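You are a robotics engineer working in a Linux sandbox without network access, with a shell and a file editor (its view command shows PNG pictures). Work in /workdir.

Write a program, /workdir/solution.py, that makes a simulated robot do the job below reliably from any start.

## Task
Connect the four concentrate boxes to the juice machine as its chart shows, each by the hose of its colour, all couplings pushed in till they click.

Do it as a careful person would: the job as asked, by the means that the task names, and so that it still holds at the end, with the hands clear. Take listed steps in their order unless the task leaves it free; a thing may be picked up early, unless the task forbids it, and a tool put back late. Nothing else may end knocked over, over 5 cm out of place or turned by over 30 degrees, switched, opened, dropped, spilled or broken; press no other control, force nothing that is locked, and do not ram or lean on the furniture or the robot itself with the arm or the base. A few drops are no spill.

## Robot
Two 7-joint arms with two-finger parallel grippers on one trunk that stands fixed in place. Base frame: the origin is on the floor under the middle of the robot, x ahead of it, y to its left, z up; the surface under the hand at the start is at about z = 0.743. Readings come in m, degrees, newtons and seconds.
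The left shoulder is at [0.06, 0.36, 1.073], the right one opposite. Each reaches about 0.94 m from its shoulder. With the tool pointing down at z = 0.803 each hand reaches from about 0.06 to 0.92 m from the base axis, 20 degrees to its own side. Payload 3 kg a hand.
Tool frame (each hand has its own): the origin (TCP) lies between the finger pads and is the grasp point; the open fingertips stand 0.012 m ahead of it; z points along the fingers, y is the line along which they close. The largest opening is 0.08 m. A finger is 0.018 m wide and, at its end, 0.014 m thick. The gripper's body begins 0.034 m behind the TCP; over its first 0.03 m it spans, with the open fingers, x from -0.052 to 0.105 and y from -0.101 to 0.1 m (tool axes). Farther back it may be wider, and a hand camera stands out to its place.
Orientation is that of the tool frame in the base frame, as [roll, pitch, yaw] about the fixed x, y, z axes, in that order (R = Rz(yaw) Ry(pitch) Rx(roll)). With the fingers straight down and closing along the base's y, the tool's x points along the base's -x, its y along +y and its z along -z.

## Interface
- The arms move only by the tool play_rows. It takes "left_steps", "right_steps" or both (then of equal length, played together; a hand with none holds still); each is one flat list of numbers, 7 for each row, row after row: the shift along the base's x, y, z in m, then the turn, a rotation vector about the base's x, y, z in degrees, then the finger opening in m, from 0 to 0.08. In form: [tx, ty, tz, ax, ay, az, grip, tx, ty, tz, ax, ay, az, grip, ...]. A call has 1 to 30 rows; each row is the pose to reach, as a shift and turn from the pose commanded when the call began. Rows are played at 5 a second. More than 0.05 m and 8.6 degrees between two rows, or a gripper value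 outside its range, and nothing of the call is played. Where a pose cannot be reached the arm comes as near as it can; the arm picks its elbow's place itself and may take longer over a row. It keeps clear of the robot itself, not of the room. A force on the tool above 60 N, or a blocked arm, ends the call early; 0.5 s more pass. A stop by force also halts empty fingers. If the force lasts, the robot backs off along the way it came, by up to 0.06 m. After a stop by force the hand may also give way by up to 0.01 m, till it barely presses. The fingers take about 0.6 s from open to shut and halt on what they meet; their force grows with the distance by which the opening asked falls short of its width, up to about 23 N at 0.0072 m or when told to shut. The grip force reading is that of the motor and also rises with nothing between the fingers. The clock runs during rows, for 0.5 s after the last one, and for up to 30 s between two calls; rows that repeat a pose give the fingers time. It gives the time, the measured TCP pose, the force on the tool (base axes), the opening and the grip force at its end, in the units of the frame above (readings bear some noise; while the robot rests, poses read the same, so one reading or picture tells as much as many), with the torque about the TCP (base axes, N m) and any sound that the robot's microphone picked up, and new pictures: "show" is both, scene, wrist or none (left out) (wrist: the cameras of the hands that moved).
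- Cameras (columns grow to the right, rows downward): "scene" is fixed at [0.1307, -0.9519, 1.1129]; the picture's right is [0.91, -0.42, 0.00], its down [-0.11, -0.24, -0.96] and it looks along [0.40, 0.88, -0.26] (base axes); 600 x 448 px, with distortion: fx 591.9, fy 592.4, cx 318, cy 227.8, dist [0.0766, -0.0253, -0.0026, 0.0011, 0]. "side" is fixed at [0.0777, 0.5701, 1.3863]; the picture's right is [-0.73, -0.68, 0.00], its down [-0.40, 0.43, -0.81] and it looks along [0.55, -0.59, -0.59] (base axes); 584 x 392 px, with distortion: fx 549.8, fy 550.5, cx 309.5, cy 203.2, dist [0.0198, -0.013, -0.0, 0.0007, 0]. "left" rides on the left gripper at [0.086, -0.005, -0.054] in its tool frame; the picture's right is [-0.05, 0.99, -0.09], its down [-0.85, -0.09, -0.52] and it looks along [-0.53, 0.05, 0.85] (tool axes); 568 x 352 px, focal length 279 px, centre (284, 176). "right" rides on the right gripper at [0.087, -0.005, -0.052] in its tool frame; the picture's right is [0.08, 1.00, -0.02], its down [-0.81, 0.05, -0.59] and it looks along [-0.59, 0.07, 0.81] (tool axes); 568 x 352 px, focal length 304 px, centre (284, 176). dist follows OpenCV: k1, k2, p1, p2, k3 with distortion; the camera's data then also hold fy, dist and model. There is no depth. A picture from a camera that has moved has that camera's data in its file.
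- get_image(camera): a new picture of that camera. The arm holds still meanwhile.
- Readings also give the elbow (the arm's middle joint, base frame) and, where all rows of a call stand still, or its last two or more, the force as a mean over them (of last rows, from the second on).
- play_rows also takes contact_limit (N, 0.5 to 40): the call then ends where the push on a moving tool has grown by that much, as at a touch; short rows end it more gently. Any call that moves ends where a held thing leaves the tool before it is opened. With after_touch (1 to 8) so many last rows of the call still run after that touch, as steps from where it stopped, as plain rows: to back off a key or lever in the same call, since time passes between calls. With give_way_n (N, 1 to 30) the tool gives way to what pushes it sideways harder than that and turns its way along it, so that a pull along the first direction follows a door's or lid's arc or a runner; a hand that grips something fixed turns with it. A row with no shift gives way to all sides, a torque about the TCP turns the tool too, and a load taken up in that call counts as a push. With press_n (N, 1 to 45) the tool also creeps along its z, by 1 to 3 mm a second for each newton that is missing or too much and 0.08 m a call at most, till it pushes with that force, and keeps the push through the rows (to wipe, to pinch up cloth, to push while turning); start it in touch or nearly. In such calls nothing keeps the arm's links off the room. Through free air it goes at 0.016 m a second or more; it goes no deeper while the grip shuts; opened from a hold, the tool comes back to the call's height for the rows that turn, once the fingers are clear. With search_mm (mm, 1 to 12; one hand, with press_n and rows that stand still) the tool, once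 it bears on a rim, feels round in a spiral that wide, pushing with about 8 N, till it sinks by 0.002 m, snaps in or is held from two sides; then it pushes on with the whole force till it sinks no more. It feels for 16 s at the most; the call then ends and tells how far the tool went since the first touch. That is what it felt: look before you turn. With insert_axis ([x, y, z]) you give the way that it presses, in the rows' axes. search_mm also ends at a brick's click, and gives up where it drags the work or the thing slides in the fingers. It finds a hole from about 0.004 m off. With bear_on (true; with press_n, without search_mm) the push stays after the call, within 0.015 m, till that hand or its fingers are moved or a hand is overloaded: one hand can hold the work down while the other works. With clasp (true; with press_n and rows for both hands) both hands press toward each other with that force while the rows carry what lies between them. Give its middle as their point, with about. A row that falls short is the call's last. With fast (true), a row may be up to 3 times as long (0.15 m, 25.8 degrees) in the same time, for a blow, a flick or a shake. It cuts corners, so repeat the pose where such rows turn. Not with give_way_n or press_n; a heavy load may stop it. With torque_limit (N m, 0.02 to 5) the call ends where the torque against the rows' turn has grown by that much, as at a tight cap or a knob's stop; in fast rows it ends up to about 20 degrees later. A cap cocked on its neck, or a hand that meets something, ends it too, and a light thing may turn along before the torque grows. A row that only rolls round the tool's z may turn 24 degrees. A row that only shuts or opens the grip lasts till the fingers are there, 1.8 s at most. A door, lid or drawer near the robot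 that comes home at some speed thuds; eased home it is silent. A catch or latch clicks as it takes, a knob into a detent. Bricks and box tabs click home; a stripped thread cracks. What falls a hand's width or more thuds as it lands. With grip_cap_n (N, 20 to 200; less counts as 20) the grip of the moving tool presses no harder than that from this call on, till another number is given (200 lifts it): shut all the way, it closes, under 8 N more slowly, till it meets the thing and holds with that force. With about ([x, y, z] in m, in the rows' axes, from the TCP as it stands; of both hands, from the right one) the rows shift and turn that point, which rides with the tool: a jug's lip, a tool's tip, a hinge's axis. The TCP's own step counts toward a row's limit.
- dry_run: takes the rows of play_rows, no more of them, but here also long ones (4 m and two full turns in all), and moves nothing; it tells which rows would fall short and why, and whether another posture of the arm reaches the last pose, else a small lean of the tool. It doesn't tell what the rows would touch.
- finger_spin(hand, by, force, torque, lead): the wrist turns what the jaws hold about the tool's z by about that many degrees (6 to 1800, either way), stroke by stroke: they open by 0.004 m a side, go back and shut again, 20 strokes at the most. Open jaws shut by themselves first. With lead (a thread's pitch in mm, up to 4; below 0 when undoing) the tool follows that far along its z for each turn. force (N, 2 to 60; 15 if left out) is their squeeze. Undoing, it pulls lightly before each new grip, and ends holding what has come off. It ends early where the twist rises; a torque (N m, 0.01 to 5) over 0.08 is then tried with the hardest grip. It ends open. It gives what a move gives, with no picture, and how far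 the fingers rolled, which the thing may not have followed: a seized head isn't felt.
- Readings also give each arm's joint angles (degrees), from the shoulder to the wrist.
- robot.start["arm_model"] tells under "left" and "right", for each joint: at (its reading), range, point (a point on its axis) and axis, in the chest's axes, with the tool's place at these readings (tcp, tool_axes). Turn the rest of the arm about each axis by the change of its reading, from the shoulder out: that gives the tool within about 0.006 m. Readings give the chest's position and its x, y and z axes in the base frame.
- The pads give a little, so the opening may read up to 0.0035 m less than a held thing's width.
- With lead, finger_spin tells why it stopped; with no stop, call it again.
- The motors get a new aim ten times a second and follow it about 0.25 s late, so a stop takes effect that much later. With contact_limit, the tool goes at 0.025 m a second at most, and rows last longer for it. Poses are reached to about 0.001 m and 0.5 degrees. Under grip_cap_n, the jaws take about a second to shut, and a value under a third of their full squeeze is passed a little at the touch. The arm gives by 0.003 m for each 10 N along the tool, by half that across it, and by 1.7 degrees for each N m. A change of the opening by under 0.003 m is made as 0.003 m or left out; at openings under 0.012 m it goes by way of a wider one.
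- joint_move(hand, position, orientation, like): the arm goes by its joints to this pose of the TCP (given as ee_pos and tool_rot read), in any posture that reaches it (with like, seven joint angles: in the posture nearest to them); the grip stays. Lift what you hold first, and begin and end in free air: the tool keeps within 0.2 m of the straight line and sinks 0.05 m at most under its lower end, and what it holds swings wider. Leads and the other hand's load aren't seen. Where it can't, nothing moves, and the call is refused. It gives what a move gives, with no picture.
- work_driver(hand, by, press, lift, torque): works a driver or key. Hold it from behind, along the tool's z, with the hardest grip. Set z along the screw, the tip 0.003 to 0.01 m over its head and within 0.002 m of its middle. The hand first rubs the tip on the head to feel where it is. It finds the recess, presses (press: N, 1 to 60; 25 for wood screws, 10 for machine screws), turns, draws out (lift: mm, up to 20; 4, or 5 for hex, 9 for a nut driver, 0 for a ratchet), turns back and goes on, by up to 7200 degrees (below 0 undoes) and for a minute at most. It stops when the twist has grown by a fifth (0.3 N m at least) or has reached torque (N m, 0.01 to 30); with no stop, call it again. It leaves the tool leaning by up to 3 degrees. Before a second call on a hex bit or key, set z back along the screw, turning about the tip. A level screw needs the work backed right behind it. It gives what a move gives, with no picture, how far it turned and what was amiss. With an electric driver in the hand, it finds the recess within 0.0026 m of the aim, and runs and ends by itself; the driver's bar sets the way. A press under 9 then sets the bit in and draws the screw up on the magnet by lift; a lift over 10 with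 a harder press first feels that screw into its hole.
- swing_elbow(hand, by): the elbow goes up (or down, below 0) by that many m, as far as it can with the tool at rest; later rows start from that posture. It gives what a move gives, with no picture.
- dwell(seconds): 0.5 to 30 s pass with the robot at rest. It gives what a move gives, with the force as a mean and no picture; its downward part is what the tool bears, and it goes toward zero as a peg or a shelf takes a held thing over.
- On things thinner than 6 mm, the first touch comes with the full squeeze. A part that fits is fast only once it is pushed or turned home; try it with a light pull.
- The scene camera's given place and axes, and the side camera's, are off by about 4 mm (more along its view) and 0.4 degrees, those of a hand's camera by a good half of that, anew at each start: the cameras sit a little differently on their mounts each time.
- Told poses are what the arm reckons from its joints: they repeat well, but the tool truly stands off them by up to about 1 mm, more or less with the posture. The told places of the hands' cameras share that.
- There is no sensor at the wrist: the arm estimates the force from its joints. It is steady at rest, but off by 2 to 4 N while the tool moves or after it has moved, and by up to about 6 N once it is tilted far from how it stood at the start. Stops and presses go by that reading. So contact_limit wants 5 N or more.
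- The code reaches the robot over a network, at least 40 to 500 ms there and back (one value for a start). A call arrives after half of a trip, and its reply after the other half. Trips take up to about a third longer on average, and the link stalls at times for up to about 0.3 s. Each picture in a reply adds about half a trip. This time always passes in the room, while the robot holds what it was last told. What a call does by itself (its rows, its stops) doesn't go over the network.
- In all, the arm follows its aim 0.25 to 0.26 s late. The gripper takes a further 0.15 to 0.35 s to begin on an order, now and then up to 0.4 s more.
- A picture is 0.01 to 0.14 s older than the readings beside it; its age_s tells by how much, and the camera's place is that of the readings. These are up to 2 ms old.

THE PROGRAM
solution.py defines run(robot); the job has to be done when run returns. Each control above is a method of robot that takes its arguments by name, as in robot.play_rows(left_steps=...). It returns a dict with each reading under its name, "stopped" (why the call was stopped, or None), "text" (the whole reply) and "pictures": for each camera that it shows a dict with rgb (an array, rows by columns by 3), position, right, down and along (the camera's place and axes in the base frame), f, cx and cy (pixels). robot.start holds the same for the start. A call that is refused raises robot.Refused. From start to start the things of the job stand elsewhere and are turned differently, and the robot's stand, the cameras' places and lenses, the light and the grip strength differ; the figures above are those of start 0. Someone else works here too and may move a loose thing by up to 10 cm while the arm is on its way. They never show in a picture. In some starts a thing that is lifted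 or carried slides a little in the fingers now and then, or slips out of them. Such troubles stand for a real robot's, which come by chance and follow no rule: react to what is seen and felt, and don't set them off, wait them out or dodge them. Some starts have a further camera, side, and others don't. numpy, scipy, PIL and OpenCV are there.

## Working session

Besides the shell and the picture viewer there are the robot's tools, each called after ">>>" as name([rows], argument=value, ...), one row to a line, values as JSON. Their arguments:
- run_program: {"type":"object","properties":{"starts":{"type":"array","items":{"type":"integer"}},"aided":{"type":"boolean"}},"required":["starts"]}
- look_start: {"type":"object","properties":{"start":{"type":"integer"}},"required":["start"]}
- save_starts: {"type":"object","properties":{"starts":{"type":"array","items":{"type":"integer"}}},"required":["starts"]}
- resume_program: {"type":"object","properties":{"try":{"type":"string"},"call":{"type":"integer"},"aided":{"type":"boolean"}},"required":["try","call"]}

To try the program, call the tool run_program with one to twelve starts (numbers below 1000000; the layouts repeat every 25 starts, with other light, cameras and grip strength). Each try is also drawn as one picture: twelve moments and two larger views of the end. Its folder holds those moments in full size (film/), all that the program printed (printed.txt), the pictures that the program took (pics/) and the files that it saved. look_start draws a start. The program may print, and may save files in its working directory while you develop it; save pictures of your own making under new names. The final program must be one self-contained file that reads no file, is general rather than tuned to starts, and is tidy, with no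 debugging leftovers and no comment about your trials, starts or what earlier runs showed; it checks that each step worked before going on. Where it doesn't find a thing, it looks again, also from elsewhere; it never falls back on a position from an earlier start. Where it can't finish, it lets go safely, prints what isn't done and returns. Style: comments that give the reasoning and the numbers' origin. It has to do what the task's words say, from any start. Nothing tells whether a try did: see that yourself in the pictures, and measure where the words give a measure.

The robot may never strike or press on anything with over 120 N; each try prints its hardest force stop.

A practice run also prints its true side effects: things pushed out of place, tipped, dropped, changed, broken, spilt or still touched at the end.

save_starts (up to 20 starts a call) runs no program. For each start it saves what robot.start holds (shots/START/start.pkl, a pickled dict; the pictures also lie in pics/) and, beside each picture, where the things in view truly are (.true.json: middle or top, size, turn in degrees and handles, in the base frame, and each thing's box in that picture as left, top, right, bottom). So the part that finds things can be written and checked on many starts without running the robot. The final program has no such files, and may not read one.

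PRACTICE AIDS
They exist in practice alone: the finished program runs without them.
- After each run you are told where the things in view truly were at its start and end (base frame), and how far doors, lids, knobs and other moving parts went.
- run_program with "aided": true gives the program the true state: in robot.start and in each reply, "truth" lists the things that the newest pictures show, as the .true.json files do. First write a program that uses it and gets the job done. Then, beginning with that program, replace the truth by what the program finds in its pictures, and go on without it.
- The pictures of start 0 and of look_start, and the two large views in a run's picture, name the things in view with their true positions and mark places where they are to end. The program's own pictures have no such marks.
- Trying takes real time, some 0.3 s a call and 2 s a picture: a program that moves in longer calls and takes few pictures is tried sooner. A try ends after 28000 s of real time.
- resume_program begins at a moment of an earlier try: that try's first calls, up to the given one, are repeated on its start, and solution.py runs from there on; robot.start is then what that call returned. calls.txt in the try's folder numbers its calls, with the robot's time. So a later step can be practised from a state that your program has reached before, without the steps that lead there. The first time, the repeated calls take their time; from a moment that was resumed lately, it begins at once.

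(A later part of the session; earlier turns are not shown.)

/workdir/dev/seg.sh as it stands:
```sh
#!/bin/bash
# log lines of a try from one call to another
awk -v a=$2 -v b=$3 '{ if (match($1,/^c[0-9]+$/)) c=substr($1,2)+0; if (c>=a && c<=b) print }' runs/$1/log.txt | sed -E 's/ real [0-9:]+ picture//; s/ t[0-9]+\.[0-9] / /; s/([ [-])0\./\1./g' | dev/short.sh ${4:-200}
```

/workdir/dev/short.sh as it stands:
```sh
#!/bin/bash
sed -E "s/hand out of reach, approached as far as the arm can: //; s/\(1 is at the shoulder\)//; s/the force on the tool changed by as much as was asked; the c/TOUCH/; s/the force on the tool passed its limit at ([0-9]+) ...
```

```bash
cd /workdir && for f in runs/06[02]_*/log.txt; do grep -A7 'NOTE regrip' $f | dev/short.sh 170 | awk -v n=${f:5:13} '/regrip/{k=0} {k++} k==6||k==7{print n, $0}' | sed -E 's/ t[0-9]+\.[0-9] / /; s/([ [-])0\./\1./g; s/ J [-0-9 ]+ / /'; done | cut -c1-130; dev/seg.sh 062_start2008 226 240 170 | grep -v '^ c[0-9]* r\|^ hold';  dev/seg.sh 062_start2010 236 256 170 | grep -v '^ c[0-9]* l\|^ hold\|depth'; grep -B1 'NOTE regrip' runs/062_start20{08,10}/log.txt | grep picture
```

```text
060_start701/  c177 r [-.0711 -.2349 .0559] -1 30 0 F [-1.6,-.3,1.3] g .0122 {cl7} TOUCH ['IN 32 -7']
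060_start701/  c178 r [-.0712 -.2349 .0559] -1 30 -0 F [.3,-.2,0.9] g .0084 
060_start701/  c308 r [-.0523 .2314 .0556] -0 29 -0 F [-.6,-.6,0.2] g .0122 {cl7} TOUCH ['IN 32 -6']
060_start701/  c309 r [-.0524 .2313 .0555] -0 29 -0 F [-.8,-1.0,0.4] g .0084 
060_start711/  c205 r [-.0517 .0891 .054 ] 0 30 -0 F [-1.8,-.4,-.7] g .0125 {cl7} TOUCH ['IN 32 -5']
060_start711/  c206 r [-.0518 .0883 .0539] 0 30 -0 F [-2.5,3.0,0.1] g .0083 
060_start810/  c230 l [-.0413 .0847 .0559] -1 29 -0 F [.6,-1.7,-1.0] g .0117 {cl7} 
060_start810/  c231 l [-.0412 .0848 .0561] -1 29 -0 F [.7,-1.6,-1.0] g .0 
062_start2001  c138 l [-.0181 .0343 .0561] -0 30 1 F [-.1,0.8,-1.5] g .0112 {cl7} 
062_start2001  c139 l [-.0178 .0335 .0566] -0 30 0 F [.1,0.1,-1.6] g .0056 
062_start2006  c351 l [-.059 .305 .0556] -5 29 0 F [-1.4,-1.9,1.2] g .0122 {cl7} TOUCH 
062_start2006  c352 l [-.0591 .3057 .0565] -5 30 0 F [-.7,-.3,0.8] g .0084 
062_start2008  c250 l [-.0477 .0915 .0578] 1 30 -0 F [.8,1.1,1.1] g .0122 {cl7} 
062_start2008  c251 l [-.0478 .0915 .0579] 1 30 -0 F [.8,1.1,1.1] g .0 
062_start2008  c459 l [-.0714 .2172 .0562] 1 30 0 F [.9,-.9,1.4] g .0122 {cl7} TOUCH 
062_start2008  c460 l [-.0714 .2172 .0564] 1 30 0 F [1.8,-.6,1.5] g .0086 
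062_start2010  c260 r [-.0659 .2146 .0541] 1 28 0 F [1.7,1.4,0.4] g .0174 {cl7} TOUCH 
062_start2010  c261 r [-.0659 .2147 .0541] 1 28 0 F [1.2,0.7,0.3] g .017 
062_start2010  c316 l [-.0782 .2114 .0556] 3 29 0 F [-1.0,1.2,-.9] g .0126 {cl7} TOUCH 
062_start2010  c317 l [-.0784 .2113 .0555] 4 29 -0 F [-2.3,1.1,-.2] g .0081 
 c226 p044_right
 filled .99* .88* .00 .00 .00 .00 .00 .74*
couplings yellow ['0.89 -.278 .252 90','0.84 -.222 -.298 -60','0.55 -.246 -.266 120']
couplings purple ['0.73 -.196 .246 -90','0.49 -.026 -.222 0','0.48 -.188 -.014 -90']
couplings green ['0.87 -.244 .176 60','0.81 -.278 -.362 -75','0.52 -.328 -.016 90']
NEXT purple/machine left (-.196 .258 .0205 h-90 t30)
 c227 l [-.1953 .2881 .2507] -90 0 0 F [.6,.4,.4] g .08 J -6 -1 47 -80 
 c228 p045_left
closer purple/machine ['0.71 -.197 .244 -93']
GRIP left (-.196 .256 .0205 h-83 t30)
 c229 l [-.2007 .2853 .2492] -83 -0 0 F [-.7,.8,-.2] g .0384 J -5 -1 47 -73 
 c230 l [-.1962 .2558 .0458] -83 30 -0 F [.1,-.4,-1.8] g .0384 J 22 62 22 -134 {cl11} 
 c231 l [-.1965 .2565 .0213] -83 30 -0 F [1.1,.0,.8] g .0387 J 22 64 20 -138 {cl7} 
 c232 l [-.1967 .2566 .0218] -83 30 -0 F [-.2,-.1,1.6] g .017 J 22 64 20 -138 
NOTE raised6
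 c233 l [-.0921 .0886 .0911] -0 8 -0 F [.0,1.1,-1.6] g .0166 J -17 12 27 18 {cl11} 
 c234 l [-.0593 .0883 .071 ] 0 30 0 F [-3.0,2.6,1.3] g .0166 J -26 11 -2 26 {cl11} 
 c235 l [-.0585 .088 .0628] -0 30 0 F [-3.2,2.7,1.0] g .0166 J -25 10 -3 25 {cl11} 
 c236 l [-.0571 .0887 .0627] -0 30 0 F [-4.0,2.1,.7] g .0166 J -25 10 -2 25 {cl7} TOUCH 
 c237 l [-.0508 .093 .063 ] -3 27 -1 F [-6.8,2.3,.5] g .0166 J -18 8 0 20 {pr18,se6} SANK; the comm ['went: [.0062,.0044,.0004]']
 depth [-.0078 .0048 .0065] False slack .0000
 c238 l [-.0505 .0916 .061 ] -2 30 0 F [-10.5,1.5,-.6] g .0166 J -23 9 -3 24 
 depth [-.0075 .0034 .0045] False slack .0063
 c239 l [-.0493 .0916 .0647] -2 30 -0 F [-8.3,2.9,1.5] g .0166 J -22 9 -3 23 {pr18,se6} ['went: [.0011,.0002,.0037]']
 depth [-.0063 .0034 .0082] False slack .0000
 c240 l [-.0489 .0909 .0634] -1 30 0 F [-8.2,1.6,2.1] g .0166 J -24 10 -2 24 
 depth [-.0059 .0027 .0069] False slack .0063
 c236 p046_right
 filled 1.00* .94* .00 .03 .00 .00 1.00* 1.00*
couplings yellow ['0.92 -.244 -.270 -90','0.84 -.216 .288 75','0.52 -.240 .148 90']
couplings green ['0.92 -.196 -.360 -75','0.92 -.266 .194 90','0.54 -.254 -.018 105']
NEXT green/box right (-.266 .182 .0205 h90 t30)
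 c237 r [-.267 .1527 .2502] 90 -0 -0 F [.2,.2,1.6] g .0799 J 34 -17 58 -25 
 c238 p047_right
closer green/box ['0.89 -.260 .206 90']
 c239 r [-.198 .2059 .2503] 1 0 0 F [-.8,-.1,-.1] g .0799 J 16 -11 67 56 
 c240 p048_right
socket .97 [((0.004),(0.0055))]
GRIP right (-.260 .194 .0205 h90 t30)
 c241 r [-.2599 .1643 .25 ] 90 -0 0 F [.1,-.9,1.1] g .0337 J 34 -18 60 -25 
 c242 r [-.2606 .1938 .0455] 90 30 -0 F [.2,.5,3.9] g .0337 J 33 -26 6 -28 {cl11} 
 c243 r [-.2595 .1938 .0212] 90 30 -0 F [-.4,.0,5.8] g .0337 J 31 -27 4 -28 {cl7} 
 c244 r [-.2591 .1937 .0213] 90 30 -0 F [.7,.7,6.8] g .017 J 32 -27 4 -29 
NOTE raised5
 c245 r [-.1223 .2128 .0904] 1 7 -0 F [.9,-1.1,1.3] g .017 J 5 -13 53 54 {cl11} 
 c246 r [-.0886 .2136 .0701] 0 30 0 F [1.6,-.8,-.4] g .017 J -9 -26 33 71 {cl11} 
 c247 r [-.0877 .2116 .0631] 1 30 0 F [1.0,.6,-.3] g .017 J -9 -27 32 70 {cl11} 
 c248 r [-.0573 .2138 .0621] 1 30 -0 F [1.6,-.5,1.3] g .017 J -8 -25 36 66 {cl7} TOUCH 
 c249 r [-.0492 .2198 .065 ] 2 28 -3 F [-9.6,1.4,-8.1] g .017 J -6 -22 44 62 {pr18,se6} ['went: [.0061,.0051,.0026]']
 c250 r [-.0488 .2215 .0646] -0 30 0 F [-4.7,1.9,-5.2] g .017 J -7 -23 41 65 
 c251 r [-.046 .2228 .065 ] -2 31 0 F [-6.9,.5,-1.0] g .017 J -8 -23 42 67 
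 c252 r [-.0434 .2226 .0649] -3 32 0 F [-7.9,.7,-.7] g .017 J -10 -24 41 69 
 c253 r [-.0437 .2267 .0676] -2 31 -0 F [-13.3,3.4,.8] g .0166 J -23 -4 42 60 MISS .007 
 c254 r [-.0384 .2325 .0742] -3 30 1 F [-30.3,5.7,11.4] g .0166 J -24 -1 50 59 MISS .016 ['right row 11 (row 11: the arm is stretched; short by .003 m and 3.0 degrees)']
 c255 p049_right
NOTE regrip
 c256 r [-.0462 .2222 .0681] -3 29 0 F [-17.2,2.5,2.3] g .0166 J -24 -1 43 59 MISS .014 
runs/062_start2008/log.txt-  c245 real 06:30:18 picture p046_left
runs/062_start2008/log.txt-  c454 real 06:46:21 picture p083_left
runs/062_start2010/log.txt-  c255 real 06:33:27 picture p049_right
runs/062_start2010/log.txt-  c311 real 06:38:39 picture p059_left
```

```bash
cd /workdir && wc -l src/*.py && cat src/a_head.py src/c_move.py
```

```text
  113 src/a_head.py
  272 src/b_see.py
  208 src/c_move.py
  206 src/d_push.py
   36 src/dev_tail.py
  326 src/e_bench.py
  214 src/f_grip.py
  344 src/g_job.py
 1719 total
"""Connect four concentrate boxes to the juice machine, each by the hose of its colour."""
import contextlib
import itertools
from dataclasses import dataclass

import cv2
import numpy as np
from scipy import ndimage
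from scipy.spatial.transform import Rotation

UP = np.array([0.0, 0.0, 1.0])
HANDS = {"left": 1, "right": -1}  # the sign of y on each hand's side
COLOURS = ("orange", "yellow", "green", "purple")  # by rising hue

# Sizes of the parts in m, by triangulation from the hand cameras and by touch.
BOX_DEPTH, BOX_WIDTH, BOX_HEIGHT = 0.16, 0.105, 0.188
HOLE_HEIGHT = 0.05  # of ports and box sockets alike
HEX_LENGTH, HEX_WIDTH, NIPPLE_LENGTH = 0.030, 0.018, 0.016
HOSE_LENGTH, HOSE_WIDTH = 0.52, 0.007

# Once the machine is found, everything is reckoned in its frame: the origin lies on the table
# under the middle of the port block's face, x leads into the machine and y to the left.
PORT_Y = (0.087, 0.029, -0.029, -0.087)  # ports 1 to 4
ROW_Z = (0.325, 0.271, 0.217, 0.163)  # chart rows 1 to 4
CHART_X = 0.046
RAIL_X, RAIL_END_Y = 0.159, 0.46  # the fixed rail behind the boxes
FOOT_X, FOOT_END_Y = 0.138, 0.178  # the machine's bolted feet stand out in front of it
EDGE_X, EDGE_Y = -0.336, 0.6  # the table's front and side edges
# Outlines on the table are rectangles: x, y, heading, half length, half width.
CABINET = np.array([0.246, 0, 0, 0.2, 0.154])
PORT_BLOCK = np.array([0.023, 0, 0, 0.023, 0.124])


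# ---------------------------------------------------------------------------------- geometry

def direction(heading):
    """The level unit vector at a heading in degrees, or at each of many."""
    angle = np.radians(heading)
    return np.stack([np.cos(angle), np.sin(angle), np.zeros_like(angle)], -1)


def heading_of(vector):
    return np.degrees(np.arctan2(vector[..., 1], vector[..., 0]))


def wrap(angle, period=360):
    return (angle + period / 2) % period - period / 2


def steps(low, high, step):
    """From low to high, both included."""
    return np.arange(low, high + step / 2, step)


def ramp(value, low, high):
    return np.clip((value - low) / (high - low), 0, 1)


@dataclass
class Frame:
    """An upright frame: a place and a heading in degrees."""
    origin: np.ndarray
    heading: float = 0.0

    @property
    def axes(self):
        return np.array([direction(self.heading), direction(self.heading + 90), UP])

    def world(self, points):
        return self.origin + np.asarray(points) @ self.axes

    def local(self, points):
        return (np.asarray(points) - self.origin) @ self.axes.T


def grid(x, y, z):
    """All points with these coordinates; two ranges and one number make a plane."""
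    return np.squeeze(np.stack(np.meshgrid(x, y, z, indexing="ij"), -1))


def overhang(places, margin=0.0):
    """How far places lie beyond the table's edges, or a margin inside them."""
    beyond = np.maximum(EDGE_X - places[..., 0], np.abs(places[..., 1]) - EDGE_Y)
    return np.maximum(0, beyond + margin)


def rectangle(place, heading, back, front, half_width):
    """The outline that reaches from back to front of a place along a heading; also for arrays."""
    middle = place[..., :2] + direction(heading)[..., :2] * (front + back) / 2
    parts = (middle[..., 0], middle[..., 1], heading, (front - back) / 2, half_width)
    return np.stack(np.broadcast_arrays(*parts), -1)


def box_outline(place, heading):
    return rectangle(place, heading, -BOX_DEPTH / 2, BOX_DEPTH / 2, BOX_WIDTH / 2)


def gap(outlines, obstacles):
    """The gap from each outline to the nearest obstacle, along the best separating axis; below 0
    where they overlap."""
    def beyond_sides(one, other):
        x, y, heading, length, width = np.moveaxis(one, -1, 0)
        dx, dy = other[..., 0] - x, other[..., 1] - y
        own, turn = np.radians(heading), np.radians(other[..., 2] - heading)
        cos, sin = np.abs(np.cos(turn)), np.abs(np.sin(turn))
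        return np.maximum(
            np.abs(dx * np.cos(own) + dy * np.sin(own)) - length - other[..., 3] * cos - other[..., 4] * sin,
            np.abs(dy * np.cos(own) - dx * np.sin(own)) - width - other[..., 3] * sin - other[..., 4] * cos)

    return np.min([np.maximum(beyond_sides(outlines, obstacle), beyond_sides(obstacle, outlines))
                   for obstacle in obstacles], 0)


# ------------------------------------------------------------------------------------ moving

FINGERS_DOWN = Rotation.from_euler("y", 180, degrees=True)
GIVE, SIDE_GIVE = 0.00034, 0.00015  # how far a leaning hand yields to a level push, and aside; m per N
HAND_LENGTH, WRIST_OFFSET = 0.207, 0.088  # from the TCP up the tool's axis, and from there to the wrist
LONGEST_STRETCH = 0.703  # from shoulder to wrist; at 0.72 the elbow is straight
OVER_BOXES, TRAVEL_HEIGHT = 0.16, 0.25  # from where the gripper's body, and the whole hand, clears them


@dataclass
class Pose:
    """A tool pose. The fingers point down and lean by tilt toward the heading, by roll to its
    left; they close across the heading, and the camera trails behind."""
    at: np.ndarray
    heading: float
    tilt: float = 0.0
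    roll: float = 0.0

    @property
    def rotation(self):
        angles = [self.heading, -self.tilt, self.roll]
        return Rotation.from_euler("ZYX", angles, degrees=True) * FINGERS_DOWN

    def shifted(self, by):
        return Pose(self.at + by, self.heading, self.tilt, self.roll)

    def at_height(self, z):
        return self.shifted((z - self.at[2]) * UP)

    def upright(self, z):
        """With the fingers straight down and the hand over the same ground. The arm travels and
        turns like this: a leaning hand takes the wrist through its straight pose, where it flips."""
        return Pose(self.at - self.tilt / 1000 * direction(self.heading), self.heading).at_height(z)

    def way_to(self, goal, step):
        """Poses up to the goal, at most step m and 8 degrees apart (a row may turn 8.6)."""
        start, end = (np.array([*pose.at, pose.heading, pose.tilt, pose.roll]) for pose in (self, goal))
        change = end - start
        turn = np.hypot(abs(change[3]) + abs(change[5]), change[4])
        count = int(max(np.linalg.norm(change[:3]) / step, turn / 8)) + 1
        return [Pose(row[:3], *row[3:]) for row in np.linspace(start, end, count + 1)[1:]]


def camera_pose(place, heading, tilt):
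    """The tool pose that puts the hand's camera at a place."""
    pose = Pose(np.asarray(place), heading, tilt)
    return pose.shifted(-pose.rotation.apply([0.086, -0.005, -0.053]))


def camera_outline(at, heading, tilt):
    return rectangle(at, heading, -0.12 - tilt / 1000, -0.03, 0.048)


def hand_room(at, heading, tilt, obstacles):
    """How far a low hand stays off some obstacles. Its outline from above was found by touch: the
    wide body, a lug in front of it and the camera behind; higher up, the wrist leans out further."""
    parts = (rectangle(at, heading, -0.035 - tilt / 900, 0.03 - tilt / 1100, 0.102),
             rectangle(at, heading, 0, 0.053 - tilt / 1000, 0.025),
             camera_outline(at, heading, tilt))
    wrist = rectangle(at, heading + 180 * (tilt >= 0), abs(tilt) / 600, 0.07 + abs(tilt) / 220, 0.07)
    return np.min([gap(part, obstacles) for part in parts] + [gap(wrist, [CABINET])], 0)


class Arms:
    """The robot, moved by poses in a frame, with its latest readings."""

    def __init__(self, robot):
        self.robot, self.last = robot, robot.start
        self.model = robot.start["arm_model"]
        self.frame = Frame(np.zeros(3))
        self.opening = dict.fromkeys(HANDS, 0.08)
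        self.heard = {"snap": 0, "pop": 0}  # couplings that went home, and that came off

    def pose(self, hand):
        rotation = Rotation.from_euler("xyz", self.last[f"{hand}_tool_rot"], degrees=True)
        heading, pitch, roll = (rotation * FINGERS_DOWN.inv()).as_euler("ZYX", degrees=True)
        at = self.frame.local(self.last[f"{hand}_ee_pos"])
        return Pose(at, self.unwound(hand, at, heading - self.frame.heading), -pitch, roll)

    def gap(self, hand):
        return self.last[f"{hand}_finger_gap"]

    def force(self, hand):
        return self.frame.axes @ self.last[f"{hand}_force"]

    def shoulder(self, hand):
        return self.frame.local(np.add(self.last["chest position"], self.model[hand]["point"][0]))

    def easy_heading(self, hand, at):
        """The heading at which the wrist's last joint is in mid range: with the fingers down, that
        joint reads the heading less the bearing from the shoulder, mirrored on the right."""
        return HANDS[hand] * np.mean(self.model[hand]["range"][-1]) + heading_of(at - self.shoulder(hand))

    def unwound(self, hand, at, heading):
        """The same heading, as the number that the wrist gets to without passing its limit."""
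        easy = self.easy_heading(hand, at)
        return easy + wrap(heading - easy)

    def reserve(self, hand, at, heading, tilt):
        """How far inside the arm's reach poses lie, in m; a degree of the wrist counts as 1 mm.
        The lengths and angles are those of the arm's model, with the elbow up."""
        lean = np.radians(tilt)
        flange = at - HAND_LENGTH * (np.sin(lean) * direction(heading) - np.cos(lean) * UP)
        twist = np.abs(wrap(heading - self.easy_heading(hand, flange)))
        span = flange - self.shoulder(hand)
        outward = np.arctan(np.tan(lean) * np.cos(np.radians(heading - heading_of(span))))
        ahead = np.hypot(span[..., 0], span[..., 1]) - WRIST_OFFSET * np.cos(outward)
        down = WRIST_OFFSET * np.sin(outward) - span[..., 2]
        stretch = np.hypot(ahead, down)  # to the wrist, by an upper arm of 0.327 and a forearm of 0.393
        slope = np.arctan2(down, ahead) + np.arccos(np.minimum(1, (stretch + 0.0475 / stretch) / 0.786))
        bend = np.degrees(slope + outward) + 12 - 90  # backward, from the forearm's axis
        return np.min([LONGEST_STRETCH - stretch, stretch - 0.22, (152 - twist) / 1000, (28 - bend) / 1000], 0)

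    def access(self, hand, at, heading, tilt):
        """The reserve at poses and, for low ones, at the upright poses that the hand comes down from."""
        over = (at - tilt / 1000 * direction(heading)) * [1, 1, 0] + TRAVEL_HEIGHT * UP
        above = np.where(at[..., 2] < OVER_BOXES, self.reserve(hand, over, heading, 0), np.inf)
        return np.minimum(self.reserve(hand, at, heading, tilt), above)

    def within_reach(self, hand, at):
        """A place for an upright hand to pass through, drawn toward the shoulder if it is too far."""
        span = at + HAND_LENGTH * UP - self.shoulder(hand)
        excess = np.hypot(span[0], span[1]) - WRIST_OFFSET - np.sqrt(LONGEST_STRETCH ** 2 - span[2] ** 2)
        return at - max(excess, 0) * direction(heading_of(span))

    def play(self, paths, step=0.045, hold=0, **options):
        """Take each hand through its poses, then rest for hold rows. False if one fell short."""
        rows = {}
        for hand, path in paths.items():
            rows[hand] = [self.pose(hand)]
            for goal in path:
                at = goal.at if goal.tilt else self.within_reach(hand, goal.at)
                goal = Pose(at, self.unwound(hand, at, goal.heading), goal.tilt, goal.roll)
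                rows[hand] += rows[hand][-1].way_to(goal, step)
        count = max(map(len, rows.values())) + hold
        # 20 rows a call keep its whole turn under the 180 degrees that a rotation vector can tell.
        for first in range(1, count, 20):
            call = {}
            for hand, poses in rows.items():
                poses = poses + poses[-1:] * (count - len(poses))
                start = poses[first - 1]
                call[f"{hand}_steps"] = [
                    float(number) for pose in poses[first:first + 20] for number in (
                        *(pose.at - start.at) @ self.frame.axes,
                        *(pose.rotation * start.rotation.inv()).as_rotvec(degrees=True) @ self.frame.axes,
                        self.opening[hand])]
            self.last = self.robot.play_rows(**call, **options)
            trace_call(self, paths, options, first + 20 >= count)  #dev
            for sound, line in itertools.product(self.heard, self.last["text"].splitlines()):
                self.heard[sound] += "heard" in line and sound in line
            if self.last["stopped"] or "out of reach" in self.last["text"]:
                for hand in paths:
                    self.bend_elbow(hand)
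                return False
        return True

    def move(self, hand, *path, **options):
        return self.play({hand: path}, **options)

    def feel(self, hand, *path):
        """Move slowly, as is due among things, and stop at a touch or a taut hose."""
        return self.move(hand, *path, step=0.02, contact_limit=11)

    def grip(self, hand, opening):
        self.opening[hand] = opening
        self.move(hand, hold=1)

    def change_posture(self, hand, pose, like):
        """Go to a pose by the joints, if the arm can."""
        rotation = Pose(pose.at, pose.heading + self.frame.heading, pose.tilt).rotation
        with contextlib.suppress(self.robot.Refused):
            self.last = self.robot.joint_move(
                hand=hand, position=self.frame.world(pose.at).tolist(),
                orientation=rotation.as_euler("xyz", degrees=True).tolist(), like=[float(angle) for angle in like])
        trace_call(self, {hand: [pose]}, {})  #dev

    def untwist(self, hand, pose):
        """Rows let the upper arm and forearm drift about their own axes, in the end to their limits.
        In free air, take up a pose with a posture like the one at the start."""
        twists = np.take(self.last[f"{hand}_joint angles"], [2, 4])
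        miss = self.pose(hand).at - pose.at
        if (np.abs(twists).max() > 25 or np.linalg.norm(miss) > 0.01) and max(miss[0], -miss[2]) < 0.12:
            log('  untwist', hand, twists)  #dev
            self.change_posture(hand, pose, self.model[hand]["at"])

    def bend_elbow(self, hand):
        """At the end of its reach an elbow can snap past straight, where it reads 27 degrees. No rows
        bring it back; a move by the joints to the mirrored posture, a little nearer, does."""
        joints, pose = self.last[f"{hand}_joint angles"], self.pose(hand)
        if joints[3] < 27:
            log('NOTE bend', joints)  #dev
            nearer = 0.02 * direction(heading_of(self.shoulder(hand) - pose.at))
            self.change_posture(hand, pose.shifted(nearer), np.add(joints, [0, -25, 0, 50, 0, -25, 0]))

    def settle_wrist(self, hand):
        """A leaning hand's wrist is nearly straight. If the forearm is rolled far as well, it locks and
        the hand strays from its rows. The roll is least where the elbow stands highest."""
        if abs(self.last[f"{hand}_joint angles"][4]) > 35:
            with contextlib.suppress(self.robot.Refused):
                self.last = self.robot.swing_elbow(hand=hand, by=0.03)
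            log('NOTE elbow'); trace_call(self, {hand: []}, {})  #dev

    def picture(self, hand):
        reply = self.robot.get_image(camera=hand)
        trace_picture(self, hand, reply)  #dev
        return reply["pictures"][hand]
```

```bash
cd /workdir && cat src/e_bench.py
```

```text
# ---------------------------------------------------------------------- looking at the table

# When a look fails, the next one is taken from this much elsewhere.
VIEW_SHIFTS = np.array([[0, 0, 0], [-0.04, 0.08, 0.06], [0.03, -0.08, 0.04]])
# The same, to the left and upward, for tries at a hole; the search finds it from 4 mm off.
AIMS = ((0, 0.0005), (0, -0.003), (0.004, 0), (-0.004, 0), (0, -0.007), (0, 0.004))


class Unfinished(Exception):
    """The job can't be taken any further."""


@dataclass(frozen=True)
class End:
    """One end of a hose, named for where it belongs: at the "machine" or at its "box"."""
    colour: str
    goal: str

    @property
    def other(self):
        return End(self.colour, "box" if self.goal == "machine" else "machine")


ENDS = [End(colour, goal) for colour in COLOURS for goal in ("machine", "box")]


class Bench:
    """What is known of the things on the table, and the looks that tell it."""

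    def __init__(self, arms):
        self.arms = arms
        self.casts, self.offsets = dict.fromkeys(HANDS, 1.0), dict.fromkeys(HANDS, 0.0)
        self.ports, self.boxes = {}, {}  # by colour
        self.nudges = dict.fromkeys(COLOURS, 0)  # how often a box was pushed the last bit to the rail
        self.loose = {}  # the frames of the couplings that lie about, by end
        self.hidden = {}  # the same for one that is only reckoned from its hose
        self.half_in = set()  # the ends that stand in their holes without having clicked
        self.clicked = set()  # the ends that were heard to go home
        self.plugged = set()  # those of them that are still seen there
        self.views = []  # of the hoses as they now lie
        self.port_error = 0.0  # how far to the left of where they were seen the ports were felt
        self.aims = {end: itertools.cycle(AIMS) for end in ENDS}
        self.tried = {end: [] for end in ENDS}  # the grips that led to no hole
        self.toil = dict.fromkeys(ENDS, 0)  # one for each move of an end, three for each that failed

    def hole(self, end):
        """The frame of the port or socket for an end; x leads into it."""
        if end.goal == "machine":
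            return Frame(np.array([0, PORT_Y[self.ports[end.colour]] + self.port_error, HOLE_HEIGHT]))
        box = self.boxes[end.colour]
        return Frame(box.world([-BOX_DEPTH / 2, 0, HOLE_HEIGHT]), box.heading)

    def place_box(self, colour, socket):
        self.boxes[colour] = Frame(socket.world([BOX_DEPTH / 2, 0, 0]) * [1, 1, 0], socket.heading)
        NOTE['boxes'] = {c: (b.origin, b.heading) for c, b in self.boxes.items()}  #dev

    def side(self, end):
        """1 for the end that belongs on its hose's left, -1 for the other."""
        return np.sign(self.hole(end).origin[1] - self.hole(end.other).origin[1])

    def daring(self):
        """The arm's true limits lie about 12 mm or degrees beyond those that are reckoned with. An end
        that keeps giving trouble may use this much of that."""
        return 0.012 * ramp(max(self.toil[end] * (end not in self.plugged) for end in ENDS), 0, 3)

    def tall_things(self):
        return [CABINET, PORT_BLOCK] + [box_outline(box.origin, box.heading) for box in self.boxes.values()]

    def obstacles(self):
        """The outlines of all that a hand on the table has to keep off."""
        stubs = [rectangle(hole.origin, hole.heading, -0.042, 0, 0.011) for hole in map(self.hole, self.plugged)]
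        return self.tall_things() + stubs

    def has_room(self, end, depth):
        """Whether a hand can bring an end so deep into its hole."""
        pose = plug_pose(self.hole(end), depth)
        return hand_room(pose.at, pose.heading, pose.tilt, self.tall_things()) > 0

    def view(self, hand):
        return View(self.arms.picture(hand), self.arms.frame, self.casts[hand], self.offsets[hand])

    def overview(self, tilt, shift):
        """A view of each half of the table from above its front edge."""
        self.arms.opening = dict.fromkeys(HANDS, 0.08)
        poses = {hand: camera_pose(shift + [-0.36, 0.27 * side, 0.5], 0, tilt) for hand, side in HANDS.items()}
        for _ in range(2):  # an arm that was stuck has been freed by the first try
            if self.arms.play({hand: [pose] for hand, pose in poses.items()}) or self.arms.last["stopped"]:
                break
        for hand, pose in poses.items():
            self.arms.untwist(hand, pose)
        return [self.view(hand) for hand in HANDS]

    def locate_machine(self):
        """Find the machine, take up its frame and read its chart."""
        for shift in VIEW_SHIFTS:
            self.arms.frame = base = Frame(np.zeros(3))
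            self.arms.play({hand: [Pose(shift + [0.45, 0.24 * side, 1.15], -22 * side, 38)]
                            for hand, side in HANDS.items()})
            pictures = {hand: self.arms.picture(hand) for hand in HANDS}
            self.offsets = {hand: camera_offset(View(pictures[hand], base), self.arms.pose(hand)) for hand in HANDS}
            machine = find_machine([View(pictures[hand], base, offset=self.offsets[hand]) for hand in HANDS])
            log('machine', machine); NOTE['machine'] = machine and (machine.origin, machine.heading)  #dev
            if machine is None:
                continue
            self.arms.frame, self.casts = machine, dict.fromkeys(HANDS, 1.0)
            self.casts = dict(zip(HANDS, map(colour_cast, self.overview(-7, shift))))
            self.ports = read_chart([View(pictures[hand], machine, self.casts[hand], self.offsets[hand]) for hand in HANDS])
            log('ports', self.ports); NOTE['casts'] = self.casts; NOTE['offsets'] = self.offsets  #dev
            if self.ports:
                return
        raise Unfinished("the machine's chart can't be read")

    def locate_boxes(self):
        for shift in VIEW_SHIFTS:
            boxes = find_boxes(self.overview(17, shift))
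            if boxes:
                self.boxes = boxes
                NOTE['boxes'] = {c: (b.origin, b.heading) for c, b in boxes.items()}  #dev
                return
        raise Unfinished("the four boxes can't be made out")

    def add_view(self, view):
        """Keep a view of the hoses, without the colours of the chart and the boxes."""
        view.blank(grid([0.042, 0.4], [-0.16, 0.16], [0.05, 0.44]))
        for box in self.boxes.values():
            view.blank(box.world(grid([-0.084, 0.084], [-0.056, 0.056], [0.015, 0.195])))
        self.views.append(view)

    def check_plugged(self, views):
        """A click is trusted while anything of the coupling shows, since hoses may hide most of it.
        After a pop, the one that shows least has come off."""
        fills = {end: filling(views, end.colour, self.hole(end)) for end in ENDS}
        emptiest = sorted(self.clicked, key=fills.get)[:self.arms.heard["pop"]]
        self.arms.heard["pop"] = 0
        self.clicked -= {end for end in emptiest if fills[end] < 0.22}
        self.plugged = {end for end in self.clicked if fills[end] > 0.05}
        self.half_in = {end for end in ENDS if fills[end] > 0.3} - self.clicked
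        log('  filled', ' '.join('%.2f' % fills[e] + '*' * (e in self.clicked) for e in ENDS))  #dev
        if self.plugged != self.clicked: log('NOTE unseen', self.clicked - self.plugged)  #dev
        if self.half_in: log('NOTE half', self.half_in)  #dev

    def locate_couplings(self, shift):
        views = self.overview(-7, shift)
        self.check_plugged(views)
        self.views, self.loose, self.hidden = [], {}, {}
        for view in views:
            self.add_view(view)
        for colour in {end.colour for end in ENDS if end not in self.plugged}:
            self.locate_ends(colour)
        self.half_in -= self.loose.keys()
        self.mark_couplings()

    def locate_ends(self, colour):
        """Find the loose ends of one hose; the one further left is to go to the hole further left."""
        ends = sorted((end for end in ENDS if end.colour == colour and end not in self.plugged), key=self.side)
        fits = [(score, coupling) for view, side in zip(self.views, HANDS.values())
                for score, coupling in fit_couplings(view, colour, np.array([-0.13, 0.28 * side, HEX_WIDTH / 2]),
                                                     steps(0, 345, 15), 0.24, 0.32, 0.002, least=0.25)
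                if not self.is_plugged(view, coupling)]
        found = [coupling for score, coupling in distinct(fits, 0.04)[:len(ends)] if score > SURE_COUPLING]
        log('couplings', colour, ['%.2f %.3f %.3f %d' % (s, *c.origin[:2], wrap(c.heading)) for s, c in distinct(fits, 0.04)[:3]])  #dev
        record = self.loose
        if fits and not found and len(ends) == 2:  # poor fits are pieces of the hose, which lead to an end
            traces = [trace_hose(self.views, colour, piece) for _, piece in distinct(fits, 0.04)[:8]]
            *_, before, last = max(traces, key=len)
            found, record = [Frame(last + 3 * (last - before), heading_of(last - before))], self.hidden
        for coupling in found:
            rest = [other.origin for other in found if other is not coupling]
            far = rest[0] if rest else trace_hose(self.views, colour, coupling)[-1]
            record[ends[-1] if coupling.origin[1] > far[1] else ends[0]] = coupling

    def mark_couplings(self):
        """Glare turns parts of an orange coupling yellow; they mustn't pass for another hose."""
        for view, (end, coupling) in itertools.product(self.views, self.loose.items()):
            view.blank(coupling.world(grid([-0.016, 0.016], [-0.011, 0.011], [0, 0.004])), keep=end.colour)

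    def is_plugged(self, view, coupling):
        """Whether what seems to lie on the table is a plugged coupling higher up on the same ray."""
        ray = view.position - coupling.origin
        raised = coupling.origin + ray * (HOLE_HEIGHT - coupling.origin[2]) / ray[2]
        return any(np.linalg.norm(self.hole(end).world([-HEX_LENGTH / 2, 0, 0]) - raised) < 0.022
                   for end in self.plugged | self.half_in)

    def hose(self, end):
        """Points 1 cm apart from an end along its hose. An end that is hidden or hangs over the edge
        is reckoned from the other one, as if the unseen rest of the hose ran straight on."""
        known = self.loose | self.hidden
        if end in known:
            return trace_hose(self.views, end.colour, known[end])
        hole = self.hole(end.other)
        other = known.get(end.other, Frame(hole.world([-HEX_LENGTH / 2, 0, 0]), hole.heading))
        seen = trace_hose(self.views, end.colour, other)
        rest = np.arange(1, 100 * HOSE_LENGTH + 5 - len(seen))
        return np.vstack([seen, seen[-1] + np.outer(rest, seen[-1] - seen[-2]) * [1, 1, 0]])[::-1]

    def look_at_socket(self, hand, end):
        """Correct a box's place by its socket, seen from straight ahead. False if it isn't there."""
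        hole = self.hole(end)
        self.arms.opening[hand] = 0.08
        self.approach(hand, Pose(hole.world([-0.17, 0, 0]), hole.heading))
        NOTE['hole'] = (hole.origin, hole.heading, end.colour)  #dev
        socket = find_socket(self.view(hand), hole)
        NOTE.pop('hole')  #dev
        if socket:
            self.place_box(end.colour, socket)
        return socket is not None

    def look_closer(self, hand, end, pose):
        """Look down on where an end is to be gripped. False if its coupling is no longer there."""
        self.arms.opening[hand] = 0.08
        self.approach(hand, pose)
        self.add_view(self.view(hand))
        view, coupling = self.views[-1], self.loose.get(end)
        if coupling is None or view.distance(coupling.world(grid([-0.03, 0.03], [-0.01, 0.01], 0))).max() > 1:
            return True
        fits = list(fit_couplings(view, end.colour, coupling.origin, coupling.heading + steps(-24, 24, 3),
                                  0.02, 0.02, 0.001, least=0.35))  # a hose may cover half of it
        log('closer', end, ['%.2f %.3f %.3f %d' % (s, *c.origin[:2], wrap(c.heading)) for s, c in fits])  #dev
        self.loose[end] = best_of(fit for fit in fits if fit[0] > SURE_COUPLING) or coupling
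        self.mark_couplings()
        return bool(fits)

    def approach(self, hand, pose):
        """Bring a hand over a pose, from the front so as to miss the machine; the other one makes room."""
        other, = HANDS.keys() - {hand}
        aside = Pose(self.arms.frame.local([0.4, 0.55 * HANDS[other], 1.2]), 0)
        return self.arms.play({hand: way_out(pose)[:0:-1], other: [aside]})

    def descend(self, hand, pose):
        return self.approach(hand, pose) and self.arms.feel(hand, way_out(pose)[0], pose)

    def shake_off(self, hand):
        """A hose can hang in the crook of a finger, above its pad. It drops when the open hand turns
        to and fro, which is done low and where its corners, 0.14 m out, miss everything."""
        arms, here = self.arms, self.arms.pose(hand)
        risen = here.upright(max(here.at[2], 0.09))
        room = gap(rectangle(risen.at, 0, 0, 0, 0), self.tall_things())
        spot = risen.at_height(0.13).shifted(min(0, room - 0.155) * direction(0))
        if arms.feel(hand, risen, spot):
            easy, arms.opening[hand] = arms.easy_heading(hand, spot.at), 0.08
            headings = np.clip(here.heading + np.array([40, -40, 0]), easy - 150, easy + 150)
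            arms.feel(hand, *(Pose(spot.at, heading) for heading in headings))

    def withdraw(self, hand):
        """Take an empty hand up by feel: a plugged hose that has caught on it drags its box from 8 N on."""
        arms = self.arms
        for limit in (7, 9, 11, 11):
            if arms.move(hand, *way_out(arms.pose(hand)), step=0.02, contact_limit=limit):
                return
            if not arms.last["stopped"]:
                break
            log('NOTE hooked')  #dev
            if arms.pose(hand).at[0] < -0.05:  # further back, it would come down on a box
                self.shake_off(hand)
        # The wrist can't right itself here; in free air the next overview will see to that.
        high = arms.pose(hand).at_height(0.4)
        arms.feel(hand, high, high.shifted(min(0, -0.25 - high.at[0]) * direction(0)))


def way_out(pose):
    """Upright, then straight up, then forward to pass the machine, and higher than a hose reaches.
    Over the boxes the hand keeps its lean, without which it may not reach that far."""
    over = pose.upright(TRAVEL_HEIGHT)
    front = over.shifted([min(0, -0.12 - over.at[0]), 0, 0.06])
    if pose.at[2] > OVER_BOXES:
        return [pose, pose.at_height(TRAVEL_HEIGHT), front]
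    return [pose.upright(pose.at[2] + 0.07), over, front]


# --------------------------------------------------------------------------- backing the boxes

def is_ready(bench, colour):
    """Whether a box may stay as it is: backed within the cameras' error, in reach of its hose, and
    square enough to leave the hand room at all holes near it. Once it is plugged, it only has to
    keep out of the way and near its place."""
    box, (low, high) = bench.boxes[colour], slot_limits(bench.ports[colour])
    roomy = all(bench.has_room(end, NIPPLE_LENGTH) for end in set(ENDS) - bench.clicked
                if abs(bench.hole(end).origin[1] - box.origin[1]) < 0.19)
    turn, play = (12, 0.01) if roomy else (4.5, 0.007)
    play += 0.006 * min(bench.nudges[colour], 2)  # after that, it is nearer the rail than it looks
    if End(colour, "box") in bench.clicked:
        return is_backed(box.origin, box.heading, *((24, 0.035) if roomy else (turn, play)))
    return (is_backed(box.origin, box.heading, turn, play)
            and all(low - 0.008 < y < high + 0.008 for _, y, _ in box.world(grid([-0.08, 0.08], 0, 0))))


def do_push(bench, push):
    arms, hand, rest, stalls = bench.arms, push.hand, push.path, 0
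    arms.opening[hand] = push.opening
    if bench.descend(hand, rest[0]):
        # A box sticks and slips. At 8 mm a second its jerks stay small, and 40 N is more than it
        # needs. After a stop the push goes on from there, for as long as it gets further.
        while len(rest) > 1 and stalls < 2:
            if arms.move(hand, *rest[1:7], step=0.002, contact_limit=max(40 - np.linalg.norm(arms.force(hand)), 10)):
                rest, stalls = rest[6:], 0
                continue
            here = arms.pose(hand).at
            made = np.argmin([np.linalg.norm(pose.at - here) for pose in rest])
            rest = [pose.shifted((here - rest[made].at) * [0.5, 0.5, 0]) for pose in rest[made:]]
            stalls = 0 if made else stalls + 1
        bench.nudges[push.colour] += all(is_backed(box.origin, box.heading, 4.5, 0.02)
                                         for box in (bench.boxes[push.colour], push.result))
        first, touch, here = push.path[0], push.path[RUN_UP], arms.pose(hand)
        arms.move(hand, here.shifted(1.3 * turned(first.at - touch.at, here.heading - first.heading)), step=0.005)
    bench.withdraw(hand)


def back_boxes(bench, tried):
    """Find the boxes and push those that need it against the rail, with a new look after a push on each side."""
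    while True:
        bench.locate_boxes()
        plans = []
        for side in HANDS.values():
            movable = [colour for colour, box in bench.boxes.items()
                       if box.origin[1] * side > 0 and not is_ready(bench, colour)
                       and sum(push.colour == colour for push in tried) < 9]
            if movable:
                plans.append(plan_pushes(bench.arms, bench.boxes, movable, bench.ports, tried))
                log('plan', ' ; '.join('%s z%d%s n%d > %.3f %.3f %.0f' % (p.colour, 100 * p.path[0].at[2], '*' * (p.opening > .02), len(p.path), *p.result.origin[:2], p.result.heading) for p in plans[-1]))  #dev
        if not any(plans):
            return
        for plan in filter(None, plans):
            do_push(bench, plan[0])
            tried.append(plan[0])
```

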